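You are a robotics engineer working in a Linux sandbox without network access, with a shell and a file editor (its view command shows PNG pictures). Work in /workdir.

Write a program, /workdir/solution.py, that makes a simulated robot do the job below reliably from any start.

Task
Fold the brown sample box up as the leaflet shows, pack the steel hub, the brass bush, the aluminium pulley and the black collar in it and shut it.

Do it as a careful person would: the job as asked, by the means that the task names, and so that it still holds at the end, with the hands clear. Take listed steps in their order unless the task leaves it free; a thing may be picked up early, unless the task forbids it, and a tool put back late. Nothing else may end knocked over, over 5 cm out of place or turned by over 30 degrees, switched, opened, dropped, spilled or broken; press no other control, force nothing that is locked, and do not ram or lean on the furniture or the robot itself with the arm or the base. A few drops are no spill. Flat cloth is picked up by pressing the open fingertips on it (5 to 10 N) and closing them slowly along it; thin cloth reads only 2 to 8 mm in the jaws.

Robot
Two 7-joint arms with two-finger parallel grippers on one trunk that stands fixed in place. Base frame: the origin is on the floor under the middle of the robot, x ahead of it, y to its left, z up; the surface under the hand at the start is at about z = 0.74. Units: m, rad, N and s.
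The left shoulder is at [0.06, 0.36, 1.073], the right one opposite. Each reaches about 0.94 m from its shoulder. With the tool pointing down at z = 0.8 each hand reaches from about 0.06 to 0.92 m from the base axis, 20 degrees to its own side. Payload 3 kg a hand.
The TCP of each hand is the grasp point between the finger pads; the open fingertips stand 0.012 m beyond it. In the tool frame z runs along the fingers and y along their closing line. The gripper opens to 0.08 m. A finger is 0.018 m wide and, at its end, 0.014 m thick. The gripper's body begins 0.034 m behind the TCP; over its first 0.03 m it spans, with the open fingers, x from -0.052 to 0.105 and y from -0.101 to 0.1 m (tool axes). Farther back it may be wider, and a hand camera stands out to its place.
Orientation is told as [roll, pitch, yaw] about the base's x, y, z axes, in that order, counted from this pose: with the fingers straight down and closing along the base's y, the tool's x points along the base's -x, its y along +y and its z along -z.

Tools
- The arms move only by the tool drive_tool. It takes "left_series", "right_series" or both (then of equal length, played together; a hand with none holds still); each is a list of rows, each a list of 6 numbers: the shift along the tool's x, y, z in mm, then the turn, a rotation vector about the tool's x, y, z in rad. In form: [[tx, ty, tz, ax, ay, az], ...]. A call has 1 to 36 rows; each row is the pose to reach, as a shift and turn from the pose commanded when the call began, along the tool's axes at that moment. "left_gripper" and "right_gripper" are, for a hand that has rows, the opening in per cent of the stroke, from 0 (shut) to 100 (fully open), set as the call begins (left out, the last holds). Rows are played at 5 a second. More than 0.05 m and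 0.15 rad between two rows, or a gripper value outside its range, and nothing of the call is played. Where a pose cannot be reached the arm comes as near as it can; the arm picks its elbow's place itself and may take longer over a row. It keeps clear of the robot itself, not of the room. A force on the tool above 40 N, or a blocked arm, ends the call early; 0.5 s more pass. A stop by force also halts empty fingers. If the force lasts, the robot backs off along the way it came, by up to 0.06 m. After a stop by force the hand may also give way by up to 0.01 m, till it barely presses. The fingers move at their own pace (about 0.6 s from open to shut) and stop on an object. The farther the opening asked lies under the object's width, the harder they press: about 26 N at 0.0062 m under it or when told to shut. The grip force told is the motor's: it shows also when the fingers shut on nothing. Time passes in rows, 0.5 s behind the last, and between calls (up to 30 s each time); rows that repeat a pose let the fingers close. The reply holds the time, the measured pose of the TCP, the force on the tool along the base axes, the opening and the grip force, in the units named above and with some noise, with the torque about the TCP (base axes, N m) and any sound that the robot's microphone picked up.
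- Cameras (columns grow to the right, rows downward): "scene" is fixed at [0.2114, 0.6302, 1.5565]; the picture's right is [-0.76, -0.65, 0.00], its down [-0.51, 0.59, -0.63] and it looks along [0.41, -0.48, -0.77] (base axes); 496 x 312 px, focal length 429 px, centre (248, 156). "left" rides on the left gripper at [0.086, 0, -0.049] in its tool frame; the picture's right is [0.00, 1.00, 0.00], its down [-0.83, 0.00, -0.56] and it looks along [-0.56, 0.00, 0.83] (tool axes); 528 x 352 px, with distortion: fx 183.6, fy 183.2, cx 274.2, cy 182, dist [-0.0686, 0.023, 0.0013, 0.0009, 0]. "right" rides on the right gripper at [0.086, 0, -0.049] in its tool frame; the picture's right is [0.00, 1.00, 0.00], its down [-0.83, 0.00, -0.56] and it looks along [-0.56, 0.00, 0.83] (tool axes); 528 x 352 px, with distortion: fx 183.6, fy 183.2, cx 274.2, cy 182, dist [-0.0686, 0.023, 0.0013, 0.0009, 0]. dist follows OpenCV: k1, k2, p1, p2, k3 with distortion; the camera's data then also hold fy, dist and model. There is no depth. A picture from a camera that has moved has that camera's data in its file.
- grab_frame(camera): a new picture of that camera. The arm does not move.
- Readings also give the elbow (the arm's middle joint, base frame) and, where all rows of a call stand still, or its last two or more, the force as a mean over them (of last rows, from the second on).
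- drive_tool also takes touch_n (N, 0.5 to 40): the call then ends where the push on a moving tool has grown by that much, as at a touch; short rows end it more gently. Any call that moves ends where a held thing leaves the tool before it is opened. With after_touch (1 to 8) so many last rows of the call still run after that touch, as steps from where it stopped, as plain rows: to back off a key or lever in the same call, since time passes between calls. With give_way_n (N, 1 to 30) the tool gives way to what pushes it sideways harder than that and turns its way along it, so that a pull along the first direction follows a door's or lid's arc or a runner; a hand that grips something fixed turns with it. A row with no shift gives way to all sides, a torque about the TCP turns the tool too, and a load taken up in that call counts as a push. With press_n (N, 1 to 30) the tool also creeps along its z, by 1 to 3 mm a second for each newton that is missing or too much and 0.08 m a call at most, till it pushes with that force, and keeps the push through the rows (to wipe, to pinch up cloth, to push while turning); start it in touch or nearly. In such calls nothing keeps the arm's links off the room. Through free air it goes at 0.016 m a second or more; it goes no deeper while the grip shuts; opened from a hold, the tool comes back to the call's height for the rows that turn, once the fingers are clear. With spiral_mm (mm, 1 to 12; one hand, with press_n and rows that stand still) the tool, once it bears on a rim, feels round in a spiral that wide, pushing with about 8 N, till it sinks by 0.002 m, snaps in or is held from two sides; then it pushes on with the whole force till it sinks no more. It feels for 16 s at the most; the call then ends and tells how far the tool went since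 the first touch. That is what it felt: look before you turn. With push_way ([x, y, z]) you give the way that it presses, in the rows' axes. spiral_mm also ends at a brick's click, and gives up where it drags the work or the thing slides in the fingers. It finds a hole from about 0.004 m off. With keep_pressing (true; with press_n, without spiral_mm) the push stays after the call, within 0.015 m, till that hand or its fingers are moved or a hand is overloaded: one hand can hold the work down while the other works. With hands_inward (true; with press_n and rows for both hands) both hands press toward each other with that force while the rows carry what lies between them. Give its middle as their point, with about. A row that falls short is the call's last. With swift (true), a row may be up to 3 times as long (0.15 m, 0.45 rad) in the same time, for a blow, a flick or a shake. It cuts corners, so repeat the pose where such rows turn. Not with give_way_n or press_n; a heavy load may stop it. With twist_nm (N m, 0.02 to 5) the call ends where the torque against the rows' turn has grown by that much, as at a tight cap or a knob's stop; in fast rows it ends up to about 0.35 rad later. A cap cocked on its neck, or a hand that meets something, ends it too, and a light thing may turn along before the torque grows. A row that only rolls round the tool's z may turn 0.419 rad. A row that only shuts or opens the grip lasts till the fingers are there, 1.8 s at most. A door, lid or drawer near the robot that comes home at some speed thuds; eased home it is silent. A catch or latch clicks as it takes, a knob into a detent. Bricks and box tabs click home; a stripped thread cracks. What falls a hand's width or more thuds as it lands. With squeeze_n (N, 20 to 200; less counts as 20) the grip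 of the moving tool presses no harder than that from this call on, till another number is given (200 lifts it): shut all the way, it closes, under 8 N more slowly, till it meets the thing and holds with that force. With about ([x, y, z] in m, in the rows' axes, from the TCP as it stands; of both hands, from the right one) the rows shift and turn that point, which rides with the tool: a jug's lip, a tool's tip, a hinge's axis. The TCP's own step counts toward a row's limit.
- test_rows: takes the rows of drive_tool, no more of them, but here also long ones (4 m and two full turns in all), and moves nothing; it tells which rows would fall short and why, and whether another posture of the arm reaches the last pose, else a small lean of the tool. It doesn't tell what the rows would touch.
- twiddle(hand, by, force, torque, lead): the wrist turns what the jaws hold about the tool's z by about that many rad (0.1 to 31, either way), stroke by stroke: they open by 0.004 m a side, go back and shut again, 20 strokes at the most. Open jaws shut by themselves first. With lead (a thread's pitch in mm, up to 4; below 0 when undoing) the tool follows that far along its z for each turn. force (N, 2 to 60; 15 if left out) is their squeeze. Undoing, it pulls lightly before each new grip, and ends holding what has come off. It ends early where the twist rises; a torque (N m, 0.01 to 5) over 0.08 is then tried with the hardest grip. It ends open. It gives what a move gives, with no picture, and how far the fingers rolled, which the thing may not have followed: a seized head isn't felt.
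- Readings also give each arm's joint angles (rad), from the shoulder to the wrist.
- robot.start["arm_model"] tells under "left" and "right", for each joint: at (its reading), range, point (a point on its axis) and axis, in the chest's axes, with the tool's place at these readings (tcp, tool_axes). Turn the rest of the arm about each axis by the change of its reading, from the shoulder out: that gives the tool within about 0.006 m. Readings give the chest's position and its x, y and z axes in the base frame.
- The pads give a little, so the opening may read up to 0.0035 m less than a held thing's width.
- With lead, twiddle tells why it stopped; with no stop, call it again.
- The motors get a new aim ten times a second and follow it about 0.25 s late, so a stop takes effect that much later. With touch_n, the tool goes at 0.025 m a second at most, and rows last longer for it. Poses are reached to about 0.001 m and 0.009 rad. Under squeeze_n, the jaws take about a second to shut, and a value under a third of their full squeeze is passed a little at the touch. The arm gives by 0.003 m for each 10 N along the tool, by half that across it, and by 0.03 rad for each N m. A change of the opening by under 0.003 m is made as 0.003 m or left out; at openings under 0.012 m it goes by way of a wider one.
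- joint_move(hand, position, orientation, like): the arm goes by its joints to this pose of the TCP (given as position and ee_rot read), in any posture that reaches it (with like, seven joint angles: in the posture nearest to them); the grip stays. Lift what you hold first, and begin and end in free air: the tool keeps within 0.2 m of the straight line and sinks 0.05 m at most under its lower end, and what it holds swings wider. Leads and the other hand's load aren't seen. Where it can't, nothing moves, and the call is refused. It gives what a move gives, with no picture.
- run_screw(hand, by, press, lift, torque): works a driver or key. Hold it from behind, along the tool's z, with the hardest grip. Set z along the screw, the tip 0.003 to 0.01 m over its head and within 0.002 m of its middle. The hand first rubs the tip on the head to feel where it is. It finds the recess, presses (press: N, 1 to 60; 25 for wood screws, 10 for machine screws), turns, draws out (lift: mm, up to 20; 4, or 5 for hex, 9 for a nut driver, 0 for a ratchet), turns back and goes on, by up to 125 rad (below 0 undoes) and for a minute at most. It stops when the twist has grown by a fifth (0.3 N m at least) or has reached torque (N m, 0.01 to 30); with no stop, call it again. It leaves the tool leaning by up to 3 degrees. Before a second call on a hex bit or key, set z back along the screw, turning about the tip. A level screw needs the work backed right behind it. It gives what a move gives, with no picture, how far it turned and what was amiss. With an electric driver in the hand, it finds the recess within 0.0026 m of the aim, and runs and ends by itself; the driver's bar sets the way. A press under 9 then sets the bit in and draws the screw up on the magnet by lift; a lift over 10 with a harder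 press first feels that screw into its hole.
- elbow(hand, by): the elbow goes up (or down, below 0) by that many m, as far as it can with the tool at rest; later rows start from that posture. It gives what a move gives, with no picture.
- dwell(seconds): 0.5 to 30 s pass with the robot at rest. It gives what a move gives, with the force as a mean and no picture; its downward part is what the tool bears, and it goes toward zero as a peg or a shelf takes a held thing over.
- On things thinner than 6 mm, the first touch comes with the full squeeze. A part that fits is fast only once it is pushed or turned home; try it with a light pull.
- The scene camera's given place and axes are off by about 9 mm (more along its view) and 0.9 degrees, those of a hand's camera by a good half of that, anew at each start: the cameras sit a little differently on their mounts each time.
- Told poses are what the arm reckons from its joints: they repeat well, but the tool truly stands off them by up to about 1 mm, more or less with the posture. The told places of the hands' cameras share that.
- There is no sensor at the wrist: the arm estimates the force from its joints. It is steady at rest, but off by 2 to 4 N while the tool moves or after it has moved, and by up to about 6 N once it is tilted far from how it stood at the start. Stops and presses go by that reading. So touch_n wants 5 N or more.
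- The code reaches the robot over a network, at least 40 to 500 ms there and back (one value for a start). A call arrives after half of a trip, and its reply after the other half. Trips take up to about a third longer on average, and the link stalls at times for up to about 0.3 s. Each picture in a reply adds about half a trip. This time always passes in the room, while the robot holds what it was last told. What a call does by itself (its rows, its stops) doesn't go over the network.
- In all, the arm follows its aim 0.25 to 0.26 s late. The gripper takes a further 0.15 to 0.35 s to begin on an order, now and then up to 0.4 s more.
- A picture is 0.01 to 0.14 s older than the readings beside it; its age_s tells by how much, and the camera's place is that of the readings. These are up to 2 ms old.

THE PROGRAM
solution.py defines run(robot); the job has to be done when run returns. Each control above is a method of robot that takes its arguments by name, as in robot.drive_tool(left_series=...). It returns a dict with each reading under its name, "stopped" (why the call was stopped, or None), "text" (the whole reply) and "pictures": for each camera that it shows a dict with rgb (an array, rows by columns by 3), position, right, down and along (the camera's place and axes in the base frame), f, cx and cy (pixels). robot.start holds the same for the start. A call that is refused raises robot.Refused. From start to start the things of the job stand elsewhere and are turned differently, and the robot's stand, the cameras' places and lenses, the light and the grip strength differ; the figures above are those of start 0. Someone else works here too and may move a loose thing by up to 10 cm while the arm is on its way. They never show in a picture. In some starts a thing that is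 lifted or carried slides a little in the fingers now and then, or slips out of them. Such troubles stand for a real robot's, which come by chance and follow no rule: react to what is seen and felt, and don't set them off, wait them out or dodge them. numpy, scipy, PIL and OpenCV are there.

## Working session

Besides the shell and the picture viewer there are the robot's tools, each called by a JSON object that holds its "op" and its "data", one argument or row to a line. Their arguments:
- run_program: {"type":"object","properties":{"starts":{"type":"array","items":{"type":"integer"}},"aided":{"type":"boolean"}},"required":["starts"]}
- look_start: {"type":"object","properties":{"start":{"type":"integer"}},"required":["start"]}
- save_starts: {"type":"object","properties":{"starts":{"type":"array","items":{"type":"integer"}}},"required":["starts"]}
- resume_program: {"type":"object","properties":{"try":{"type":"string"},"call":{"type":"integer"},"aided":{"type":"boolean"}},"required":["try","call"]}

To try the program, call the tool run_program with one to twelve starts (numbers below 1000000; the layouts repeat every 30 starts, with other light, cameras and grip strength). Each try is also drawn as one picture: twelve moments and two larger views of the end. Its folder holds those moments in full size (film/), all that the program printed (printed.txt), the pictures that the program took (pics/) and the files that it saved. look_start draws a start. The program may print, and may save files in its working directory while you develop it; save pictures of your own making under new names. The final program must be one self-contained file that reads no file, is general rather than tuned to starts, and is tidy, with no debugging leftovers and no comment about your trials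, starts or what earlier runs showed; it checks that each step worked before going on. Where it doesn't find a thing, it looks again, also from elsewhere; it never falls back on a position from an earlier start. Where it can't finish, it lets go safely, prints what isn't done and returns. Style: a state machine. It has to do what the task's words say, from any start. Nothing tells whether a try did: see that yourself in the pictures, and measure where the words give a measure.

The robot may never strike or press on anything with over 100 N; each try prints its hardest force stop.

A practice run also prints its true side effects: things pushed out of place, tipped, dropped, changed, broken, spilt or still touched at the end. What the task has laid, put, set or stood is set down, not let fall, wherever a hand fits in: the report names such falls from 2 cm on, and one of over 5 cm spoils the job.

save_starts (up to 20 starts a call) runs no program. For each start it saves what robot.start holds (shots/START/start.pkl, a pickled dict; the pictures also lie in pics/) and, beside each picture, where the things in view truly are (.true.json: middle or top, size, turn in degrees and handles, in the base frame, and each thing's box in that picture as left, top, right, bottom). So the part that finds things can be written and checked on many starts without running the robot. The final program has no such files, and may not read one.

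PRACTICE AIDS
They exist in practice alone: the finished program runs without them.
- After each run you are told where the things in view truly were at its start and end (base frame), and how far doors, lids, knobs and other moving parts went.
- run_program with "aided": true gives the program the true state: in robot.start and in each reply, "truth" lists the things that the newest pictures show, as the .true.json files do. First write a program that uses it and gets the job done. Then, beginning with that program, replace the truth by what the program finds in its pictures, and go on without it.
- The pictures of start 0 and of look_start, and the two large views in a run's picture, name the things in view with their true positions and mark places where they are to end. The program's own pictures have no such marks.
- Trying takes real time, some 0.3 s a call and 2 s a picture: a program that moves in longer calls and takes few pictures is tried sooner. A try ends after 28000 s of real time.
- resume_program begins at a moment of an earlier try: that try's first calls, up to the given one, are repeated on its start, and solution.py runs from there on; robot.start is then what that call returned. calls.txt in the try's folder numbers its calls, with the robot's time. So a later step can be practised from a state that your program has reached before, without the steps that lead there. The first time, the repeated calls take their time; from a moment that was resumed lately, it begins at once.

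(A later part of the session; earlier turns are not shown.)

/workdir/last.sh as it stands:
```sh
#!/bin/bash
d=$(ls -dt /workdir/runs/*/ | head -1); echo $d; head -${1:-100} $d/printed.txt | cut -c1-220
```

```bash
                if h+'_series' in kw: o+=f" {h[0].upper()}({','.join(f'{v:.1f}' for v in carry(P,TIP))})F({','.join(f'{v:.0f}' for v in inv[:3,:3]@r[h+'_contact_force'])})w{1000*r[h+'_width']:.0f}"
            ex=[l for l in r['text'].splitlines() if 'heard' in l or ':' not in l[:45]]
            s.log(o+' | '+s.angles(True)+' '+' '.join(ex)[:200]+(' STOP '+r['stopped'][:110] if r['stopped'] else ''))
        return r
    last={}
    def angles(s,changed=False):
        ks=[k for k in SN if (abs(s.true[k]-s.last.get(k,0))>0.8 if changed else abs(s.true[k])>1.5)]
        if changed: s.last.update({k:s.true[k] for k in ks})
        return ' '.join(f"{SN[k]}{s.true[k]:.0f}" for k in ks)
    def log(s,t):
        with open('trace.txt','a') as f: f.write(t+'\n')
    def drive_tool(s,**kw): return s.call('drive_tool',kw)
    def dwell(s,**kw): return s.call('dwell',kw)
    def grab_frame(s,**kw): return s.call('grab_frame',kw)
    def __getattr__(s,name): return lambda **kw: s.call(name,kw)
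def say(t):
    print(f'[{SPY.n}] {t}'); SPY.log('# '+t)
_locate=locate; REC=[]
def locate(views,box,creases=()):
    t=time.time(); out,fit=_locate(views,box,creases); T=SPY.true
    REC.append(dict(kind='locate',n=SPY.n,pics=[v.raw for v in views],cams={h:(c.balance,c.mount) for h,c in JOB.cameras.items()},prior=dict(box),creases=creases,true=dict(T),parts=dict(SPY.parts)))
    if AIDED:
        e=np.linalg.inv(box_frame(T))@box_frame(out)
        say(f"look err({e[0,3]:.1f},{e[1,3]:.1f},{bearing(e[:,0]):.1f}) fit{fit:.2f} "+' '.join(f"{SN[k]}{T[k]:.0f}{out[k]-T[k]:+.0f}" for k in creases))
        if TRUE_ANGLES:
            out={**out,**{k:T[k] for k in CREASES}}
            if apart(e,TABLE)[0]>2.5 or fit<.5: out,fit=refine(views,{**out,**{k:T[k] for k in POSE}},POSE); fit=max(fit,.6)
    else: say(f"look ({out['x']:.0f},{out['y']:.0f},{out['yaw']:.1f}) fit{fit:.2f} "+' '.join(f"{SN[k]}{out[k]:.0f}" for k in creases))
    return out,fit
_fit_part=fit_part
def fit_part(view,place,span,floor=0.0):
    out=_fit_part(view,place,span,floor)
    REC.append(dict(kind='part',n=SPY.n,pics=[view.raw],cams={h:(c.balance,c.mount) for h,c in JOB.cameras.items()},place=place,span=span,floor=floor,true=dict(SPY.true),parts=dict(SPY.parts)))
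    say(f"part {out and out[0]} {out and (out[1]-SPY.parts.get(out[0],np.zeros(3))[:2])}"); return out
_spot=spot_parts
def spot_parts(views,box,bench):
    out=_spot(views,box,bench)
    say('spots '+' '.join(f"{min(np.linalg.norm(p-q[:2]) for q in SPY.parts.values()):.0f}" if SPY.parts else str(p) for p in out)); return out
class DevJob(Job):
    def view(self,hand):
        v=Job.view(self,hand); v.raw=SPY.pics.pop(); return v
    def calibrate(self):
        n=len(REC); vs=[]; old=self.view
        self.view=lambda h: (vs.append(old(h)),vs[-1])[1]
        try: Job.calibrate(self)
        finally: del self.view; REC.append(dict(kind='calib',n=SPY.n,pics=[v.raw for v in vs],true=dict(SPY.true),prior=dict(self.box),parts=dict(SPY.parts)))
        e=np.linalg.inv(box_frame(SPY.true))@self.base
        say(f"calib err({e[0,3]:.1f},{e[1,3]:.1f},{bearing(e[:,0]):.2f}) {[c.mount for c in self.cameras.values()]}".replace('array',''))
def wrap(name):
    def f(self):
        st=dict(box=self.box,bench=self.bench and vars(self.bench),places=list(self.places.values()),cams={h:(c.balance,c.mount) for h,c in self.cameras.items()},level=self.folder.level,state=name,true=SPY.true,parts=SPY.parts,aim=self.arms.aim,extra={k:v for k,v in vars(self).items() if k not in('robot','arms','folder','cameras','box','bench','places')})
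        pickle.dump(st,open(f'state_{SPY.n}.pkl','wb')); say(f"== {name} {SPY.angles()}"+(f" {np.array(st['places'])[:,:2].tolist()}" if name=='lay_blank' else ''))
        if name==STOP: return None
        return getattr(Job,name)(self)
    return f
for k in Job.STEPS: setattr(DevJob,k,wrap(k))
def run(robot):
    global SPY,JOB,AIDED
    AIDED='truth' in robot.start; SPY=Spy(robot); JOB=DevJob(SPY); state='survey'
    if RESUME:
        st=pickle.load(open(f'/workdir/runs/{RESUME[0]}/state_{RESUME[1]}.pkl','rb')); SPY.n=RESUME[1]; AIDED=True
        JOB.box=st['box']; JOB.bench=Bench.__new__(Bench); vars(JOB.bench).update(st['bench']); JOB.places=dict(zip((TRAY_STAGE,LID_STAGE),st['places'])); vars(JOB).update(st['extra'])
        for h,(b,m) in st['cams'].items(): JOB.cameras[h].balance=b; JOB.cameras[h].mount=m
        JOB.folder.level=st['level']; state=st['state']; SPY.true=st['true']; SPY.parts=st['parts']; JOB.arms.aim=st['aim']
    if TRIES: Job.TRIES=TRIES
    try: JOB.run(state)
    finally:
        say('end '+SPY.angles()+f" clicks{JOB.arms.clicks} "+' '.join(str(carry(np.linalg.inv(box_frame(SPY.true)),p)) for p in SPY.parts.values())); pickle.dump(REC,open('rec.pkl','wb'))
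E
cat > mk.sh <<'E'
#!/bin/bash
# ./mk.sh final | ./mk.sh dev 'OPT=..;OPT=..'
cd /workdir; cat src/[a-z]_*.py > solution.py
if [ "$1" = dev ]; then cat dev.py >> solution.py; echo "TRUE_ANGLES=False;STOP=None;RESUME=None;TRIES=0;$2" >> solution.py; fi
python3 -c "exec(open('solution.py').read())"
E
chmod +x mk.sh; ./mk.sh dev 'TRUE_ANGLES=True;TRIES=2'; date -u
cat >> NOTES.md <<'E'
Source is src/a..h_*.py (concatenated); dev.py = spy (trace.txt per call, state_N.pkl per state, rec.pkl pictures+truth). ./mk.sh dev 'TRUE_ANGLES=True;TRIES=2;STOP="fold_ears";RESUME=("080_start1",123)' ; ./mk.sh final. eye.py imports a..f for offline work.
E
```

```text
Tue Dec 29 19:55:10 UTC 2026
```

{"op": "run_program", "data": {
  "starts": [1],
  "aided": true
}}

```text
start 1: the program ran to its end; ended at 871 s after 329 calls; force stops 3, the hardest at 50 N; side effects: none; picture: runs/080_start1/film.png
truly, at the start (base frame, m): brown sample box middle [0.664, 0.223, 0.741], turned 13.0 degrees; steel hub middle [0.481, -0.196, 0.75], turned 3.0 degrees; brown sample box inside top [0.664, 0.225, 0.743], turned 13.0 degrees; brass bush middle [0.643, 0.001, 0.75], turned -10.0 degrees; aluminium pulley middle [0.643, -0.072, 0.75], turned -78.0 degrees; black collar middle [0.503, 0.011, 0.748], turned 73.0 degrees; brown sample box left back ear middle [0.534, 0.296, 0.741], turned to 0.0 degrees (shut 90.0, open 0.0); brown sample box left side middle [0.556, 0.198, 0.741], turned to 0.0 degrees (shut 90.0, open 0.0); brown sample box left lid wing middle [0.522, 0.395, 0.741], turned to 0.0 degrees (shut 90.0, open 0.0); brown sample box left front ear middle [0.579, 0.099, 0.741], turned to -0.0 degrees (shut 90.0, open 0.0); brown sample box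 back wall middle [0.641, 0.321, 0.741], turned to -0.0 degrees (shut 90.0, open 0.0); brown sample box lid middle [0.62, 0.415, 0.741], turned to 0.0 degrees (shut 90.0, open 0.0); brown sample box inner wall middle [0.699, 0.072, 0.741], turned to 0.0 degrees (shut 90.0, open 0.0); brown sample box wall top middle [0.693, 0.098, 0.741], turned to -0.0 degrees (shut 90.0, open 0.0); brown sample box front wall middle [0.687, 0.125, 0.741], turned to -0.0 degrees (shut 90.0, open 0.0); brown sample box lid flap middle [0.6, 0.503, 0.741], turned to 0.0 degrees (shut 90.0, open 0.0)
truly, at the end (base frame, m): brown sample box middle [0.566, 0.097, 0.742], turned -26.0 degrees; steel hub middle [0.437, -0.251, 0.75], turned 3.0 degrees; brown sample box inside top [0.566, 0.099, 0.743], turned -26.0 degrees; brass bush middle [0.753, -0.079, 0.75], turned -10.0 degrees; aluminium pulley middle [0.697, -0.135, 0.75], turned -80.0 degrees; black collar middle [0.641, -0.187, 0.748], turned 73.0 degrees; brown sample box left back ear middle [0.538, 0.195, 0.773], turned to 84.3 degrees (shut 90.0, open 0.0); brown sample box lid middle [0.653, 0.273, 0.741], turned to -0.0 degrees (shut 90.0, open 0.0); brown sample box inner wall middle [0.522, 0.009, 0.814], turned to 1.4 degrees (shut 90.0, open 0.0); brown sample box left lid wing middle [0.564, 0.32, 0.742], turned to 0.1 degrees (shut 90.0, open 0.0); brown sample box back wall middle [0.61, 0.188, 0.742], turned to 0.0 degrees (shut 90.0, open 0.0); brown sample box wall top middle [0.521, 0.007, 0.787], turned to 31.8 degrees (shut 90.0, open 0.0); brown sample box right back ear middle [0.66, 0.135, 0.772], turned to 84.8 degrees (shut 90.0, open 0.0); brown sample box lid flap middle [0.693, 0.355, 0.742],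 turned to 0.0 degrees (shut 90.0, open 0.0); brown sample box right lid wing middle [0.744, 0.231, 0.742], turned to 0.1 degrees (shut 90.0, open 0.0); brown sample box right front ear middle [0.592, 0.001, 0.773], turned to 87.0 degrees (shut 90.0, open 0.0)
truly, parts that move: brown sample box left back ear turns from 90 (shut) to 0 (open) degrees: 0 at the start, -6.7 to 143 on the way, 84.3 at the end; brown sample box left side turns from 90 (shut) to 0 (open) degrees: 0 at the start, 0 to 139.3 on the way, 72.2 at the end; brown sample box left lid wing turns from 90 (shut) to 0 (open) degrees: 0 at the start, 0 to 0.1 on the way, 0.1 at the end; brown sample box left front ear turns from 90 (shut) to 0 (open) degrees: -0 at the start, -6.7 to 147.5 on the way, 87.2 at the end; brown sample box back wall turns from 90 (shut) to 0 (open) degrees: -0 at the start, -0.1 to 7.1 on the way, 0 at the end; brown sample box lid turns from 90 (shut) to 0 (open) degrees: 0 at the start, 0 to 0.1 on the way, -0 at the end; brown sample box inner wall turns from 90 (shut) to 0 (open) degrees: 0 at the start, 0 to 14.1 on the way, 1.4 at the end; brown sample box wall top turns from 90 (shut) to 0 (open) degrees: -0 at the start, -0 to 57.3 on the way, 31.8 at the end
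hub [-0.6 -0.8]
[45] part aluminium pulley [-1.4 -0.8]
Setback while laying the blank ready: stopped in row 1 (right hand): the force on the tool passed its limit at 50 N (the readings are from after the stop); the commanded pose is now the measured one
[51] == lay_blank  [[540.0, 48.0], [484.0, -112.0]]
[54] look err(-0.2,0.3,0.1) fit0.96 
[57] look err(-0.2,0.3,0.1) fit0.96 
[57] spots 3 3 1 1
[59] part aluminium pulley [-0.4 -0.8]
[72] part brass bush [-0.6 -1.4]
[85] part black collar [-0.6 -1.4]
[100] look err(-0.3,0.3,0.1) fit0.97 
[100] spots 3 3 3 3
[114] look err(-0.2,-0.1,0.4) fit0.98 
[117] look err(-0.2,-0.1,0.4) fit0.98 
[117] spots 3 3 3 1
[129] look err(-0.9,0.1,-0.4) fit0.98 
[150] look err(-0.9,-0.0,-0.4) fit0.98 
[150] calib err(-0.5,0.3,-0.47) [([ -2.9,  -1.7, -12.5,   0. ,  -0. ,  -0.5]), ([-1.9, -2.3, -1.4, -0. , -0. ,  0.2])]
[150] == fold_sides 
[153] look err(-0.4,0.1,-0.1) fit0.90 Ls0-1 Rs0-1
[176] look err(-0.3,0.3,-0.0) fit0.88 Ls22-2 Rs0-1
[198] look err(-0.2,0.4,-0.0) fit0.84 Ls22-1 Rs24-2
[208] look err(-0.1,0.1,0.0) fit0.91 Ls83+1 Rs83+2
[208] == fold_ears Ls83 Rs83
[211] look err(-0.3,-0.0,0.0) fit0.90 Lf-1+2 Rf-1+1
[230] look err(-0.4,0.0,-0.0) fit0.90 Lf85+3 Rf84+7
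[233] look err(-0.1,0.2,0.0) fit0.89 Lb-1+2 Rb-1+3
[253] look err(-0.1,0.3,0.1) fit0.90 Lb85-14 Rb85+47
[253] == fold_front Ls79 Rs78 Lf85 Rf84 Lb85 Rb85
[256] look err(-0.3,0.1,0.1) fit0.86 F0+2 Top0-6 In-0-1
[276] == lock_front Ls79 Rs78 Lf86 Rf137 Lb84 Rb85 F60 Top25
[279] look err(-0.4,0.8,-0.0) fit0.67 F60-2 Top25-2 In2+6
Setback while locking the inner wall: stopped in row 19 (right hand): the force on the tool passed its limit at 44 N (the readings are from after the stop); the commanded pose is now the measured one
[293] == lock_front Ls69 Rs68 Lf87 Rf87 Lb84 Rb85 F60 Top29
[296] look err(1.5,0.7,0.5) fit0.81 F60-3 Top29-51 In2+53
[300] look err(-0.5,1.2,-0.2) fit0.96 
[300] spots 1 3 3 1
[312] look err(-0.8,0.2,0.4) fit0.94 
[315] look err(-0.6,0.8,-0.0) fit0.85 F60-2 Top29+2 In2+1
Setback while locking the inner wall: stopped in row 19 (right hand): the force on the tool passed its limit at 44 N (the readings are from after the stop); the commanded pose is now the measured one
Not done: locking the inner wall, folding the wings, folding the flap, folding the back wall up, packing the parts, shutting the lid
[329] end Ls72 Rs68 Lf87 Rf87 Lb84 Rb85 F60 Top32 clicks0 [  37.6 -369.3   10. ] [245.4 -75.5  10. ] [ 219.8 -150.5   10. ] [ 192.5 -221.9    8. ]
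```

```bash
cd /workdir; ./last.sh 120
```

```text
/workdir/runs/080_start1/
[0] == survey 
[24] look err(2.5,0.9,-0.1) fit0.94 
[24] calib err(-0.2,0.2,0.03) [([ -3.4,  -2.3, -12.4,  -0. ,   0. ,  -0.5]), ([-2.4, -2.2, -1.6,  0. ,  0. ,  0.2])]
[24] == lay_blank  [[540.0, 48.0], [484.0, -112.0]]
[27] look err(-0.3,0.1,0.0) fit0.96 
[30] look err(-0.3,0.0,0.0) fit0.96 
[30] spots 3 1 1 1
[32] part steel hub [-0.6 -0.8]
[45] part aluminium pulley [-1.4 -0.8]
Setback while laying the blank ready: stopped in row 1 (right hand): the force on the tool passed its limit at 50 N (the readings are from after the stop); the commanded pose is now the measured one
[51] == lay_blank  [[540.0, 48.0], [484.0, -112.0]]
[54] look err(-0.2,0.3,0.1) fit0.96 
[57] look err(-0.2,0.3,0.1) fit0.96 
[57] spots 3 3 1 1
[59] part aluminium pulley [-0.4 -0.8]
[72] part brass bush [-0.6 -1.4]
[85] part black collar [-0.6 -1.4]
[100] look err(-0.3,0.3,0.1) fit0.97 
[100] spots 3 3 3 3
[114] look err(-0.2,-0.1,0.4) fit0.98 
[117] look err(-0.2,-0.1,0.4) fit0.98 
[117] spots 3 3 3 1
[129] look err(-0.9,0.1,-0.4) fit0.98 
[150] look err(-0.9,-0.0,-0.4) fit0.98 
[150] calib err(-0.5,0.3,-0.47) [([ -2.9,  -1.7, -12.5,   0. ,  -0. ,  -0.5]), ([-1.9, -2.3, -1.4, -0. , -0. ,  0.2])]
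[150] == fold_sides 
[153] look err(-0.4,0.1,-0.1) fit0.90 Ls0-1 Rs0-1
[176] look err(-0.3,0.3,-0.0) fit0.88 Ls22-2 Rs0-1
[198] look err(-0.2,0.4,-0.0) fit0.84 Ls22-1 Rs24-2
[208] look err(-0.1,0.1,0.0) fit0.91 Ls83+1 Rs83+2
[208] == fold_ears Ls83 Rs83
[211] look err(-0.3,-0.0,0.0) fit0.90 Lf-1+2 Rf-1+1
[230] look err(-0.4,0.0,-0.0) fit0.90 Lf85+3 Rf84+7
[233] look err(-0.1,0.2,0.0) fit0.89 Lb-1+2 Rb-1+3
[253] look err(-0.1,0.3,0.1) fit0.90 Lb85-14 Rb85+47
[253] == fold_front Ls79 Rs78 Lf85 Rf84 Lb85 Rb85
[256] look err(-0.3,0.1,0.1) fit0.86 F0+2 Top0-6 In-0-1
[276] == lock_front Ls79 Rs78 Lf86 Rf137 Lb84 Rb85 F60 Top25
[279] look err(-0.4,0.8,-0.0) fit0.67 F60-2 Top25-2 In2+6
Setback while locking the inner wall: stopped in row 19 (right hand): the force on the tool passed its limit at 44 N (the readings are from after the stop); the commanded pose is now the measured one
[293] == lock_front Ls69 Rs68 Lf87 Rf87 Lb84 Rb85 F60 Top29
[296] look err(1.5,0.7,0.5) fit0.81 F60-3 Top29-51 In2+53
[300] look err(-0.5,1.2,-0.2) fit0.96 
[300] spots 1 3 3 1
[312] look err(-0.8,0.2,0.4) fit0.94 
[315] look err(-0.6,0.8,-0.0) fit0.85 F60-2 Top29+2 In2+1
Setback while locking the inner wall: stopped in row 19 (right hand): the force on the tool passed its limit at 44 N (the readings are from after the stop); the commanded pose is now the measured one
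Not done: locking the inner wall, folding the wings, folding the flap, folding the back wall up, packing the parts, shutting the lid
[329] end Ls72 Rs68 Lf87 Rf87 Lb84 Rb85 F60 Top32 clicks0 [  37.6 -369.3   10. ] [245.4 -75.5  10. ] [ 219.8 -150.5   10. ] [ 192.5 -221.9    8. ]
```

```bash
cd /workdir && wc -l src/*.py dev.py mk.sh && cat mk.sh && cat src/a_geometry.py src/b_box.py
```

```text
   82 src/a_geometry.py
  112 src/b_box.py
  187 src/c_vision.py
  123 src/d_bench.py
  170 src/e_arms.py
  127 src/f_plan.py
  297 src/g_folds.py
  341 src/h_job.py
  105 dev.py
    5 mk.sh
 1549 total
#!/bin/bash
# ./mk.sh final | ./mk.sh dev 'OPT=..;OPT=..'
cd /workdir; cat src/[a-z]_*.py > solution.py
if [ "$1" = dev ]; then cat dev.py >> solution.py; echo "TRUE_ANGLES=False;STOP=None;RESUME=None;TRIES=0;$2" >> solution.py; fi
python3 -c "exec(open('solution.py').read())"
"""Folds the sample box, packs the four turned parts in it and shuts it.

Lengths are in mm, angles in degrees and forces in N. The table frame is the base frame
raised to the table top. The box frame lies under the middle of the box's base, with x
toward its right side and y toward its lid. The job itself is the state machine `Job`.
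"""
import cv2
import numpy as np
from scipy.optimize import least_squares
from scipy.spatial.transform import Rotation

HANDS = ('left', 'right')
OTHER = {'left': 'right', 'right': 'left'}
TABLE_TOP = np.array([0.0, 0.0, 740.0])
X, Y, Z = np.eye(3)
TABLE = np.eye(4)


class Setback(Exception):
    """A step did not go as planned; it may be tried again after a fresh look."""


# ---------------------------------------------------------------- geometry

def sin(angle):
    return np.sin(np.radians(angle))


def cos(angle):
    return np.cos(np.radians(angle))


def unit(angle):
    return np.array([cos(angle), sin(angle)])


def bearing(vector):
    return np.degrees(np.arctan2(vector[1], vector[0]))


def spin(axis, angle):
    """Rotation matrix about a unit axis."""
    cross = np.array([[0, -axis[2], axis[1]], [axis[2], 0, -axis[0]], [-axis[1], axis[0], 0]])
    return np.eye(3) + sin(angle) * cross + (1 - cos(angle)) * cross @ cross


def frame(rotation=np.eye(3), origin=(0, 0, 0)):
    matrix = np.eye(4)
    matrix[:3, :3], matrix[:3, 3] = rotation, origin
    return matrix


def flat(x, y, yaw=0.0):
    """A frame that lies on the table."""
    return frame(spin(Z, yaw), (x, y, 0))


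def pivot(point, axis, angle):
    """The motion that turns space about an axis through a point."""
    rotation = spin(axis, angle)
    return frame(rotation, point - rotation @ point)


def carry(matrix, points):
    """Applies a frame to points in space, or to points on the table."""
    points = np.asarray(points, float)
    size = points.shape[-1]
    return points @ matrix[:size, :size].T + matrix[:size, 3]


def apart(first, second):
    """Distance and angle between two poses."""
    turn = Rotation.from_matrix(first[:3, :3].T @ second[:3, :3]).magnitude()
    return np.linalg.norm(first[:3, 3] - second[:3, 3]), np.degrees(turn)


def between(first, second, share):
    turn = Rotation.from_matrix(first[:3, :3].T @ second[:3, :3]).as_rotvec()
    return frame(first[:3, :3] @ Rotation.from_rotvec(share * turn).as_matrix(),
                 first[:3, 3] + share * (second[:3, 3] - first[:3, 3]))


# ---------------------------------------------------------------- the box

CARD = 3.0                       # thickness; the creases lie half way through it
HALF_X, HALF_Y = 86.5, 76.6      # the creases round the base
WALL, WALL_TOP, INNER = 48.1, 6.7, 47.7
SIDE, WING, FLAP, LID = 48.5, 38.8, 38.8, 143.0
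EAR_Y, WING_X = 73.2, 82.2
LID_Y = HALF_Y + WALL
FLAP_Y = LID_Y + LID
INNER_Y = LID_Y + WALL_TOP


def mirrored(half):
    """A whole outline from its right half."""
    return half + [(-x, y) for x, y in reversed(half)]


def panel_table():
    """name: (parent, a point of the crease, bearing from it across the panel, outline when flat)"""
    panels = {
        'base': (None, (0, 0), 0, mirrored([(HALF_X, -HALF_Y), (HALF_X, HALF_Y)])),
        'front': ('base', (0, -HALF_Y), -90, mirrored([(86.5, -LID_Y), (86.5, -HALF_Y)])),
        'top': ('front', (0, -LID_Y), -90, mirrored([(83.7, -INNER_Y), (84, -LID_Y)])),
        'inner': ('top', (0, -INNER_Y), -90, mirrored([(81.3, -177.7), (83.7, -INNER_Y)])),
        'back': ('base', (0, HALF_Y), 90, mirrored([(86.5, HALF_Y), (86.5, LID_Y)])),
        'lid': ('back', (0, LID_Y), 90, mirrored([(WING_X, LID_Y), (WING_X, FLAP_Y)])),
        'flap': ('lid', (0, FLAP_Y), 90, mirrored([(77.5, FLAP_Y), (65.5, 306.8)])),
    }
    paired = {
        'side': ('base', (HALF_X, 0), 0, [(HALF_X, -EAR_Y), (134.7, -EAR_Y), (134.7, EAR_Y), (HALF_X, EAR_Y)]),
        'front ear': ('side', (0, -EAR_Y), -90, [(90, -133), (122.5, -133), (132.7, -113.5), (132.7, -EAR_Y), (90, -EAR_Y)]),
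        'back ear': ('side', (0, EAR_Y), 90, [(90, EAR_Y), (132.7, EAR_Y), (132.7, 109), (122.5, 129.2), (90, 129.2)]),
        'wing': ('lid', (WING_X, 0), 0, [(WING_X, 130.5), (93, 134), (104, 144), (114, 158), (121.7, 173),
                                         (121.7, 244.5), (WING_X, 261)]),
    }
    for hand, sign in zip(HANDS, (-1, 1)):
        for name, (parent, (x, y), across, outline) in paired.items():
            panels[f'{hand} {name}'] = (f'{hand} {parent}' if parent in paired else parent, (sign * x, y),
                                        across if sign > 0 else 180 - across,
                                        [(sign * u, v) for u, v in outline[::sign]])
    return panels


PANELS = panel_table()
POSE = ('x', 'y', 'yaw')
CREASES = tuple(PANELS)[1:]


def new_box(x, y, yaw):
    """A box is a dict of its pose and of the angle of each crease, 0 when flat."""
    return dict(zip(POSE, (x, y, yaw)), **dict.fromkeys(CREASES, 0.0))


def box_frame(box):
    return flat(box['x'], box['y'], box['yaw'])


def panel_frames(box):
    """For each panel the frame that takes its flat outline to where it is now."""
    frames = {'base': box_frame(box)}
    for name in CREASES:
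        parent, crease, across, _ = PANELS[name]
        frames[name] = frames[parent] @ pivot(np.array([*crease, CARD / 2]),
                                              (sin(across), -cos(across), 0), box[name])
    return np.array(list(frames.values()))


def edge_samples(spacing=7.0):
    """Points along the upper and lower rims of all panels: (panel number, point, direction)."""
    samples = []
    for number, (*_, outline) in enumerate(PANELS.values()):
        for start, end in zip(np.array(outline), np.roll(outline, -1, axis=0)):
            length = np.linalg.norm(end - start)
            count = max(1, int(length / spacing))
            samples += [(number, (*(start + (k + 0.5) / count * (end - start)), z), (*(end - start) / length, 0))
                        for k in range(count) for z in (0, CARD)]
    return map(np.array, zip(*samples))


def half_spaces(outline):
    """A panel as rows (normal, offset): inside it, normal . point + offset <= 0."""
    corners = np.array(outline)
    normals = (np.roll(corners, -1, axis=0) - corners)[:, ::-1] * (1, -1)
    rows = [(*normal, 0, -normal @ corner) for normal, corner in zip(normals, corners)]
    return np.array(rows + [(0, 0, -1, 0), (0, 0, 1, -CARD)])


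EDGE_PANEL, EDGE_POINT, EDGE_WAY = edge_samples()
SOLIDS = [half_spaces(outline) for *_, outline in PANELS.values()]
CORNERS = [np.array([(x, y, z) for x, y in outline for z in (0, CARD)]) for *_, outline in PANELS.values()]


def edge_points(frames, chosen=slice(None)):
    own = frames[EDGE_PANEL[chosen]]
    return np.einsum('nij,nj->ni', own[:, :3, :3], EDGE_POINT[chosen]) + own[:, :3, 3]


def first_hit(frames, eye, points):
    """How far behind each point the ray from the eye through it first meets card (inf: never)."""
    reach = np.linalg.norm(points - eye, axis=1)
    ways = (points - eye) / reach[:, None]
    nearest = np.full(len(points), np.inf)
    for matrix, solid in zip(frames, SOLIDS):
        planes = solid @ np.linalg.inv(matrix)
        rate = ways @ planes[:, :3].T + 1e-12
        crossing = -(planes[:, :3] @ eye + planes[:, 3]) / rate
        enter = np.where(rate < 0, crossing, 0).max(axis=1)
        leave = np.where(rate > 0, crossing, np.inf).min(axis=1)
        nearest = np.where(enter < leave, np.minimum(nearest, enter), nearest)
    return nearest - reach
```

```bash
cd /workdir && cat src/c_vision.py src/d_bench.py
```

```text
# ---------------------------------------------------------------- seeing the box

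CARD_TINT, TABLE_TINT = 0.12, -0.05   # (red - blue) / (red + blue): over this card, under that table


class Camera:
    """What is learnt about a hand's camera: its colour balance and how it sits on its mount."""

    def __init__(self):
        self.balance = None
        self.mount = np.zeros(6)


class View:
    """One picture, freed of its distortion and colour cast."""

    def __init__(self, camera, picture):
        self.camera = camera
        self.told = frame(np.column_stack([picture[axis] for axis in ('right', 'down', 'along')]),
                          1000 * np.array(picture['position']) - TABLE_TOP)
        self.focal = np.array([picture['f'], picture['fy']])
        self.centre = np.array([picture['cx'], picture['cy']]) - 0.5
        lens = np.array([[self.focal[0], 0, self.centre[0]], [0, self.focal[1], self.centre[1]], [0, 0, 1]])
        rgb = cv2.undistort(picture['rgb'].astype(np.float32), lens, np.array(picture['dist'], float)) + 2
        if camera.balance is None:
            camera.balance = self.finger_colour(rgb)
        self.rgb = cv2.GaussianBlur(rgb / camera.balance, (0, 0), 0.6)
        red, blue = self.rgb[..., 0], self.rgb[..., 2]
        self.tint = (red - blue) / (red + blue)
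        self.shade = np.log(self.rgb.mean(axis=2))
        smooth = cv2.GaussianBlur(self.tint, (0, 0), 1.0)
        self.evidence = (smooth > CARD_TINT).astype(np.float32) - (smooth < TABLE_TINT)

    def finger_colour(self, rgb):
        """The colour of the grey links of the open fingers, which serves as white."""
        patches = []
        for side in (-1, 1):
            u, v = (self.centre + self.focal * (0.80 * side, 0.75)).astype(int)
            patches.append(rgb[v - 10:v + 10, u - 10:u + 10].reshape(-1, 3))
        pixels = np.concatenate(patches)
        return np.median(pixels / pixels.mean(axis=1, keepdims=True), axis=0).astype(np.float32)

    def place(self, mount=None):
        mount = self.camera.mount if mount is None else mount
        return self.told @ frame(Rotation.from_rotvec(mount[3:], degrees=True).as_matrix(), mount[:3])

    def project(self, points, mount=None):
        place = self.place(mount)
        local = (points - place[:3, 3]) @ place[:3, :3]
        return local[..., :2] / np.maximum(local[..., 2:], 5.0) * self.focal + self.centre

    def holds(self, pixels, border=0):
        limit = np.array(self.tint.shape[::-1]) - 1 - border
        return ((pixels >= border) & (pixels <= limit)).all(axis=-1)


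def sample(image, pixels):
    return cv2.remap(image, pixels.astype(np.float32), None, cv2.INTER_LINEAR, borderMode=cv2.BORDER_REPLICATE)


def silhouette(view, box):
    mask = np.zeros(view.tint.shape, np.uint8)
    corners = [carry(matrix, points) for matrix, points in zip(panel_frames(box), CORNERS)]
    pixels = np.round(8 * view.project(np.concatenate(corners))).astype(np.int32)
    for panel in np.split(pixels, np.cumsum([len(points) for points in corners])[:-1]):
        cv2.fillConvexPoly(mask, cv2.convexHull(panel), 1, shift=3)
    return mask


def overlap(views, box):
    """Card pixels less table pixels that the box would cover."""
    return sum(float(view.evidence[silhouette(view, box) > 0].sum()) for view in views)


def climb(score, values, keys, steps):
    """Pattern search: changes one value at a time while the score grows."""
    best = score(values)
    for step in steps:
        improved = True
        while improved:
            improved = False
            for key in keys:
                for sign in (1, -1):
                    trial = {**values, key: values[key] + sign * step * (0.4 if key == 'yaw' else 1)}
                    result = score(trial)
                    if result > best:
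                        best, values, improved = result, trial, True
                        break
    return values, best


def contours(view, box):
    """The rim samples that bound the box in a view.

    Gives their numbers, pixels and outward normals, and whether the table lies behind them.
    """
    frames = panel_frames(box)
    eye = view.place()[:3, 3]
    points = edge_points(frames)
    ways = np.einsum('nij,nj->ni', frames[EDGE_PANEL, :3, :3], EDGE_WAY)
    aside = np.cross(points - eye, ways)
    aside /= np.linalg.norm(aside, axis=1, keepdims=True)
    behind = [first_hit(frames, eye, points + sign * 0.25 * aside) for sign in (1, -1)]
    aside[behind[1] > behind[0]] *= -1
    pixels = view.project(points)
    chosen = np.flatnonzero((np.maximum(*behind) > 7) & (np.abs(np.minimum(*behind)) < 4) & view.holds(pixels, 6))
    points, pixels, aside = points[chosen], pixels[chosen], aside[chosen]
    normals = (view.project(points + ways[chosen]) - pixels)[:, ::-1] * (1, -1)
    normals *= np.sign(((view.project(points + aside) - pixels) * normals).sum(axis=1, keepdims=True))
    normals /= np.linalg.norm(normals, axis=1, keepdims=True) + 1e-9
    pixel_size = np.linalg.norm(points - eye, axis=1, keepdims=True) / view.focal[0]
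    free = np.isinf(first_hit(frames, eye, points + 3 * pixel_size * aside)) & np.isinf(np.maximum(*behind)[chosen])
    return chosen, pixels, normals, free


def border_offsets(view, pixels, normals, reach):
    """How far along each normal card gives way to table; nan where it doesn't."""
    offsets = np.arange(-reach - 2.5, reach + 2.6, 0.5)
    tints = sample(view.tint, pixels[:, None] + offsets[:, None] * normals[:, None])
    inside, outside = tints[:, :-10], tints[:, 10:]
    contrast = np.where((inside > CARD_TINT) & (outside < TABLE_TINT), tints[:, 3:-7] - tints[:, 7:-3], 0)
    rows, best = np.arange(len(pixels)), contrast.argmax(axis=1)
    window = tints[rows[:, None], best[:, None] + np.arange(11)]
    share = np.clip((window - window[:, -1:]) / (window[:, :1] - window[:, -1:] + 1e-6), 0, 1)
    found = offsets[best] + 0.5 * (share.sum(axis=1) - 0.5) - 0.25
    return np.where(contrast[rows, best] > 0.05, found, np.nan)


def matches(view, box, reach):
    """The rim samples whose edge was found: (numbers, found pixels, normals), and how many were sought."""
    chosen, pixels, normals, free = contours(view, box)
    chosen, pixels, normals = chosen[free], pixels[free], normals[free]
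    if not len(chosen):
        return (chosen, pixels, normals), 0
    offsets = border_offsets(view, pixels, normals, reach)
    good = np.isfinite(offsets)
    return (chosen[good], (pixels + offsets[:, None] * normals)[good], normals[good]), len(chosen)


def refine(views, box, keys, cameras=(), reaches=(7, 3, 2)):
    """Fits the named values, and the mounts of the given cameras, to the edges in the views.

    Gives the box and the share of its outline that lies on an edge.
    """
    spread = np.array([50.0] * len(keys) + [4, 4, 4, 0.5, 0.5, 0.5] * len(cameras))
    prior = np.array([box[key] for key in keys] + [0.0] * 6 * len(cameras))
    values = np.concatenate([prior[:len(keys)]] + [camera.mount for camera in cameras])

    def misses(trial, found):
        frames = panel_frames({**box, **dict(zip(keys, trial))})
        mounts = dict(zip(cameras, trial[len(keys):].reshape(-1, 6)))
        return np.concatenate([
            ((view.project(edge_points(frames, chosen), mounts.get(view.camera)) - pixels) * normals).sum(axis=1)
            for view, (chosen, pixels, normals) in zip(views, found)])

    for reach in reaches:
        found, sought = zip(*(matches(view, box, reach) for view in views))
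        values = least_squares(lambda trial: np.append(misses(trial, found), 2 * (trial - prior) / spread), values,
                               loss='soft_l1', f_scale=reach / 5, max_nfev=15).x
        box = {**box, **dict(zip(keys, values))}
        for camera, mount in zip(cameras, values[len(keys):].reshape(-1, 6)):
            camera.mount = mount
    return box, (np.abs(misses(values, found)) < 1.5).sum() / max(sum(sought), 50)


def find_blank(views):
    """The flat blank, wherever it lies."""
    def score(box):
        return overlap(views, box)

    guesses = [climb(score, new_box(520, y, yaw), POSE, (40, 20)) for y in (50, 300) for yaw in range(0, 360, 60)]
    box, _ = climb(score, max(guesses, key=lambda guess: guess[1])[0], POSE, (10, 5, 2.5))
    return box


def locate(views, box, creases=()):
    """The box near where it last was, with the angles of the named creases measured anew."""
    def score(trial):
        return overlap(views, trial)

    for _ in range(2):
        box, _ = climb(score, box, POSE, (16, 8, 4, 2))
        for name in creases:
            box = max(({**box, name: angle} for angle in range(0, 121, 6)), key=score)
    return refine(views, box, POSE + tuple(creases))


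# ---------------------------------------------------------------- seeing the table and the parts

CELL = 4.0
GRID_ORIGIN = np.array([100.0, -760.0])
GRID = GRID_ORIGIN + CELL * np.moveaxis(np.indices((270, 430)), 0, -1)

# name: (radius, height of the outer rim, radius of the bore, height, place in the box)
PARTS = {
    'steel hub': (24, 7, 5.5, 20, (-30, -28)),
    'aluminium pulley': (24, 20, 4, 20, (30, 24)),
    'black collar': (20, 17, 10, 17, (36, -30)),
    'brass bush': (16, 21, 9, 21, (-36, 24)),
}


def disc(radius):
    return cv2.getStructuringElement(cv2.MORPH_ELLIPSE, (2 * radius + 1,) * 2)


def distance_to(mask):
    return CELL * np.minimum(cv2.distanceTransform((~mask).astype(np.uint8), cv2.DIST_L2, 5), 500)


def look_up(grid_map, points):
    cells = np.round((np.asarray(points) - GRID_ORIGIN) / CELL).astype(int)
    cells = np.clip(cells, 0, np.array(grid_map.shape) - 1)
    return grid_map[cells[..., 0], cells[..., 1]]


def covered(outlines):
    """The grid cells within the convex hull of each of the outlines."""
    mask = np.zeros(GRID.shape[:2], np.uint8)
    for outline in outlines:
        cells = np.round((outline - GRID_ORIGIN) / CELL).astype(np.int32)
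        cv2.fillConvexPoly(mask, cv2.convexHull(np.ascontiguousarray(cells[:, ::-1])), 1)
    return mask > 0


def top_view(view, box, height):
    """A view laid on the grid: its tint, its shade, and where it shows something other than the box."""
    pixels = view.project(np.dstack([GRID, np.full(GRID.shape[:2], height)]))
    hidden = sample(cv2.dilate(silhouette(view, box), disc(3)), pixels) > 0
    above_fingers = pixels[..., 1] < view.centre[1] + 0.3 * view.focal[1]
    return sample(view.tint, pixels), sample(view.shade, pixels), view.holds(pixels, 2) & above_fingers & ~hidden


class Bench:
    """Where the table top ends and what stands on it for good."""

    def __init__(self, views, box):
        blue = np.zeros(GRID.shape[:2], bool)
        for view in views:
            tint, _, shown = top_view(view, box, 0.0)
            blue |= shown & (cv2.GaussianBlur(tint, (0, 0), 1.5) < TABLE_TINT)
        _, labels = cv2.connectedComponents(cv2.morphologyEx(blue.astype(np.uint8), cv2.MORPH_OPEN, disc(4)))
        sizes = np.bincount(labels[labels > 0], minlength=1)
        if sizes.max() * CELL ** 2 < 400 ** 2:
            raise Setback('the table was not found')
        top = covered([GRID[labels == sizes.argmax()]])
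        rear = (GRID[..., 0] > GRID[top][:, 0].min() + 250) & top.any(axis=0)
        card = distance_to(covered([edge_points(panel_frames(box))[:, :2]])) < 12
        standing = cv2.morphologyEx((rear & ~blue & ~card).astype(np.uint8), cv2.MORPH_OPEN, disc(14)) > 0
        self.margins = distance_to(~top) - distance_to(top)
        self.rooms = distance_to(standing) - distance_to(~standing)

    def margin(self, points):
        """How far points lie within the table's edge."""
        return look_up(self.margins, points)

    def room(self, points):
        """How far points lie from what stands on the table."""
        return look_up(self.rooms, points)


def spot_parts(views, box, bench):
    """Rough places of the small things that lie on the table."""
    strange, weight = np.zeros((2, *GRID.shape[:2]), np.float32)
    for view in views:
        tint, shade, shown = top_view(view, box, 12.0)
        shown &= (bench.margins > 8) & (bench.rooms > 25)
        plain = (shown & (tint < TABLE_TINT)).astype(np.float32)
        usual_tint, usual_shade = (cv2.GaussianBlur(image * plain, (0, 0), 12) /
                                   (cv2.GaussianBlur(plain, (0, 0), 12) + 1e-6) for image in (tint, shade))
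        unusual = np.clip((tint - usual_tint) / 0.12 + np.abs(shade - usual_shade) / 0.9, -0.3, 1)
        share = shown / (100 + np.linalg.norm(GRID - view.told[:2, 3], axis=-1)) ** 4
        strange += share * unusual
        weight += share
    strange = cv2.GaussianBlur(strange / (weight + 1e-20), (0, 0), 2.5)
    places = []
    while len(places) < len(PARTS) and strange.max() > 0.45:
        places.append(GRID[np.unravel_index(strange.argmax(), strange.shape)])
        strange[np.linalg.norm(GRID - places[-1], axis=-1) < 38] = 0
    return places


def ring_step(view, image, centres, radius, height):
    """The change of an image outward across a level circle round each centre."""
    circle = unit(np.arange(0, 360, 20)).T
    levels = []
    for size in (radius - 2, radius + 2):
        points = centres[:, None] + size * circle
        levels.append(sample(image, view.project(np.dstack([points, np.full(points.shape[:2], height)]))))
    return levels[1] - levels[0]


def fit_part(view, place, span, floor=0.0):
    """The part that lies near a place, known by its dark bore and its rim: (name, centre), or None."""
    found = []
    for name, (radius, rim, bore, height, _) in PARTS.items():
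        centre = np.array(place, float)
        for reach, step in ((span, 2.0), (2.0, 0.4)):
            offsets = np.arange(-reach, reach + 0.1, step)
            centres = centre + np.stack(np.meshgrid(offsets, offsets), axis=-1).reshape(-1, 2)
            dark = np.tanh(ring_step(view, view.shade, centres, bore, floor + height)).mean(axis=1)
            edge = np.tanh(np.abs(ring_step(view, view.shade, centres, radius, floor + rim))
                           + 4 * np.abs(ring_step(view, view.tint, centres, radius, floor + rim))).mean(axis=1)
            scores = np.maximum(dark, 0) * edge
            centre = centres[scores.argmax()]
        found.append((scores.max(), name, centre))
    score, name, centre = max(found, key=lambda entry: entry[0])
    return (name, centre) if score > 0.08 else None
```

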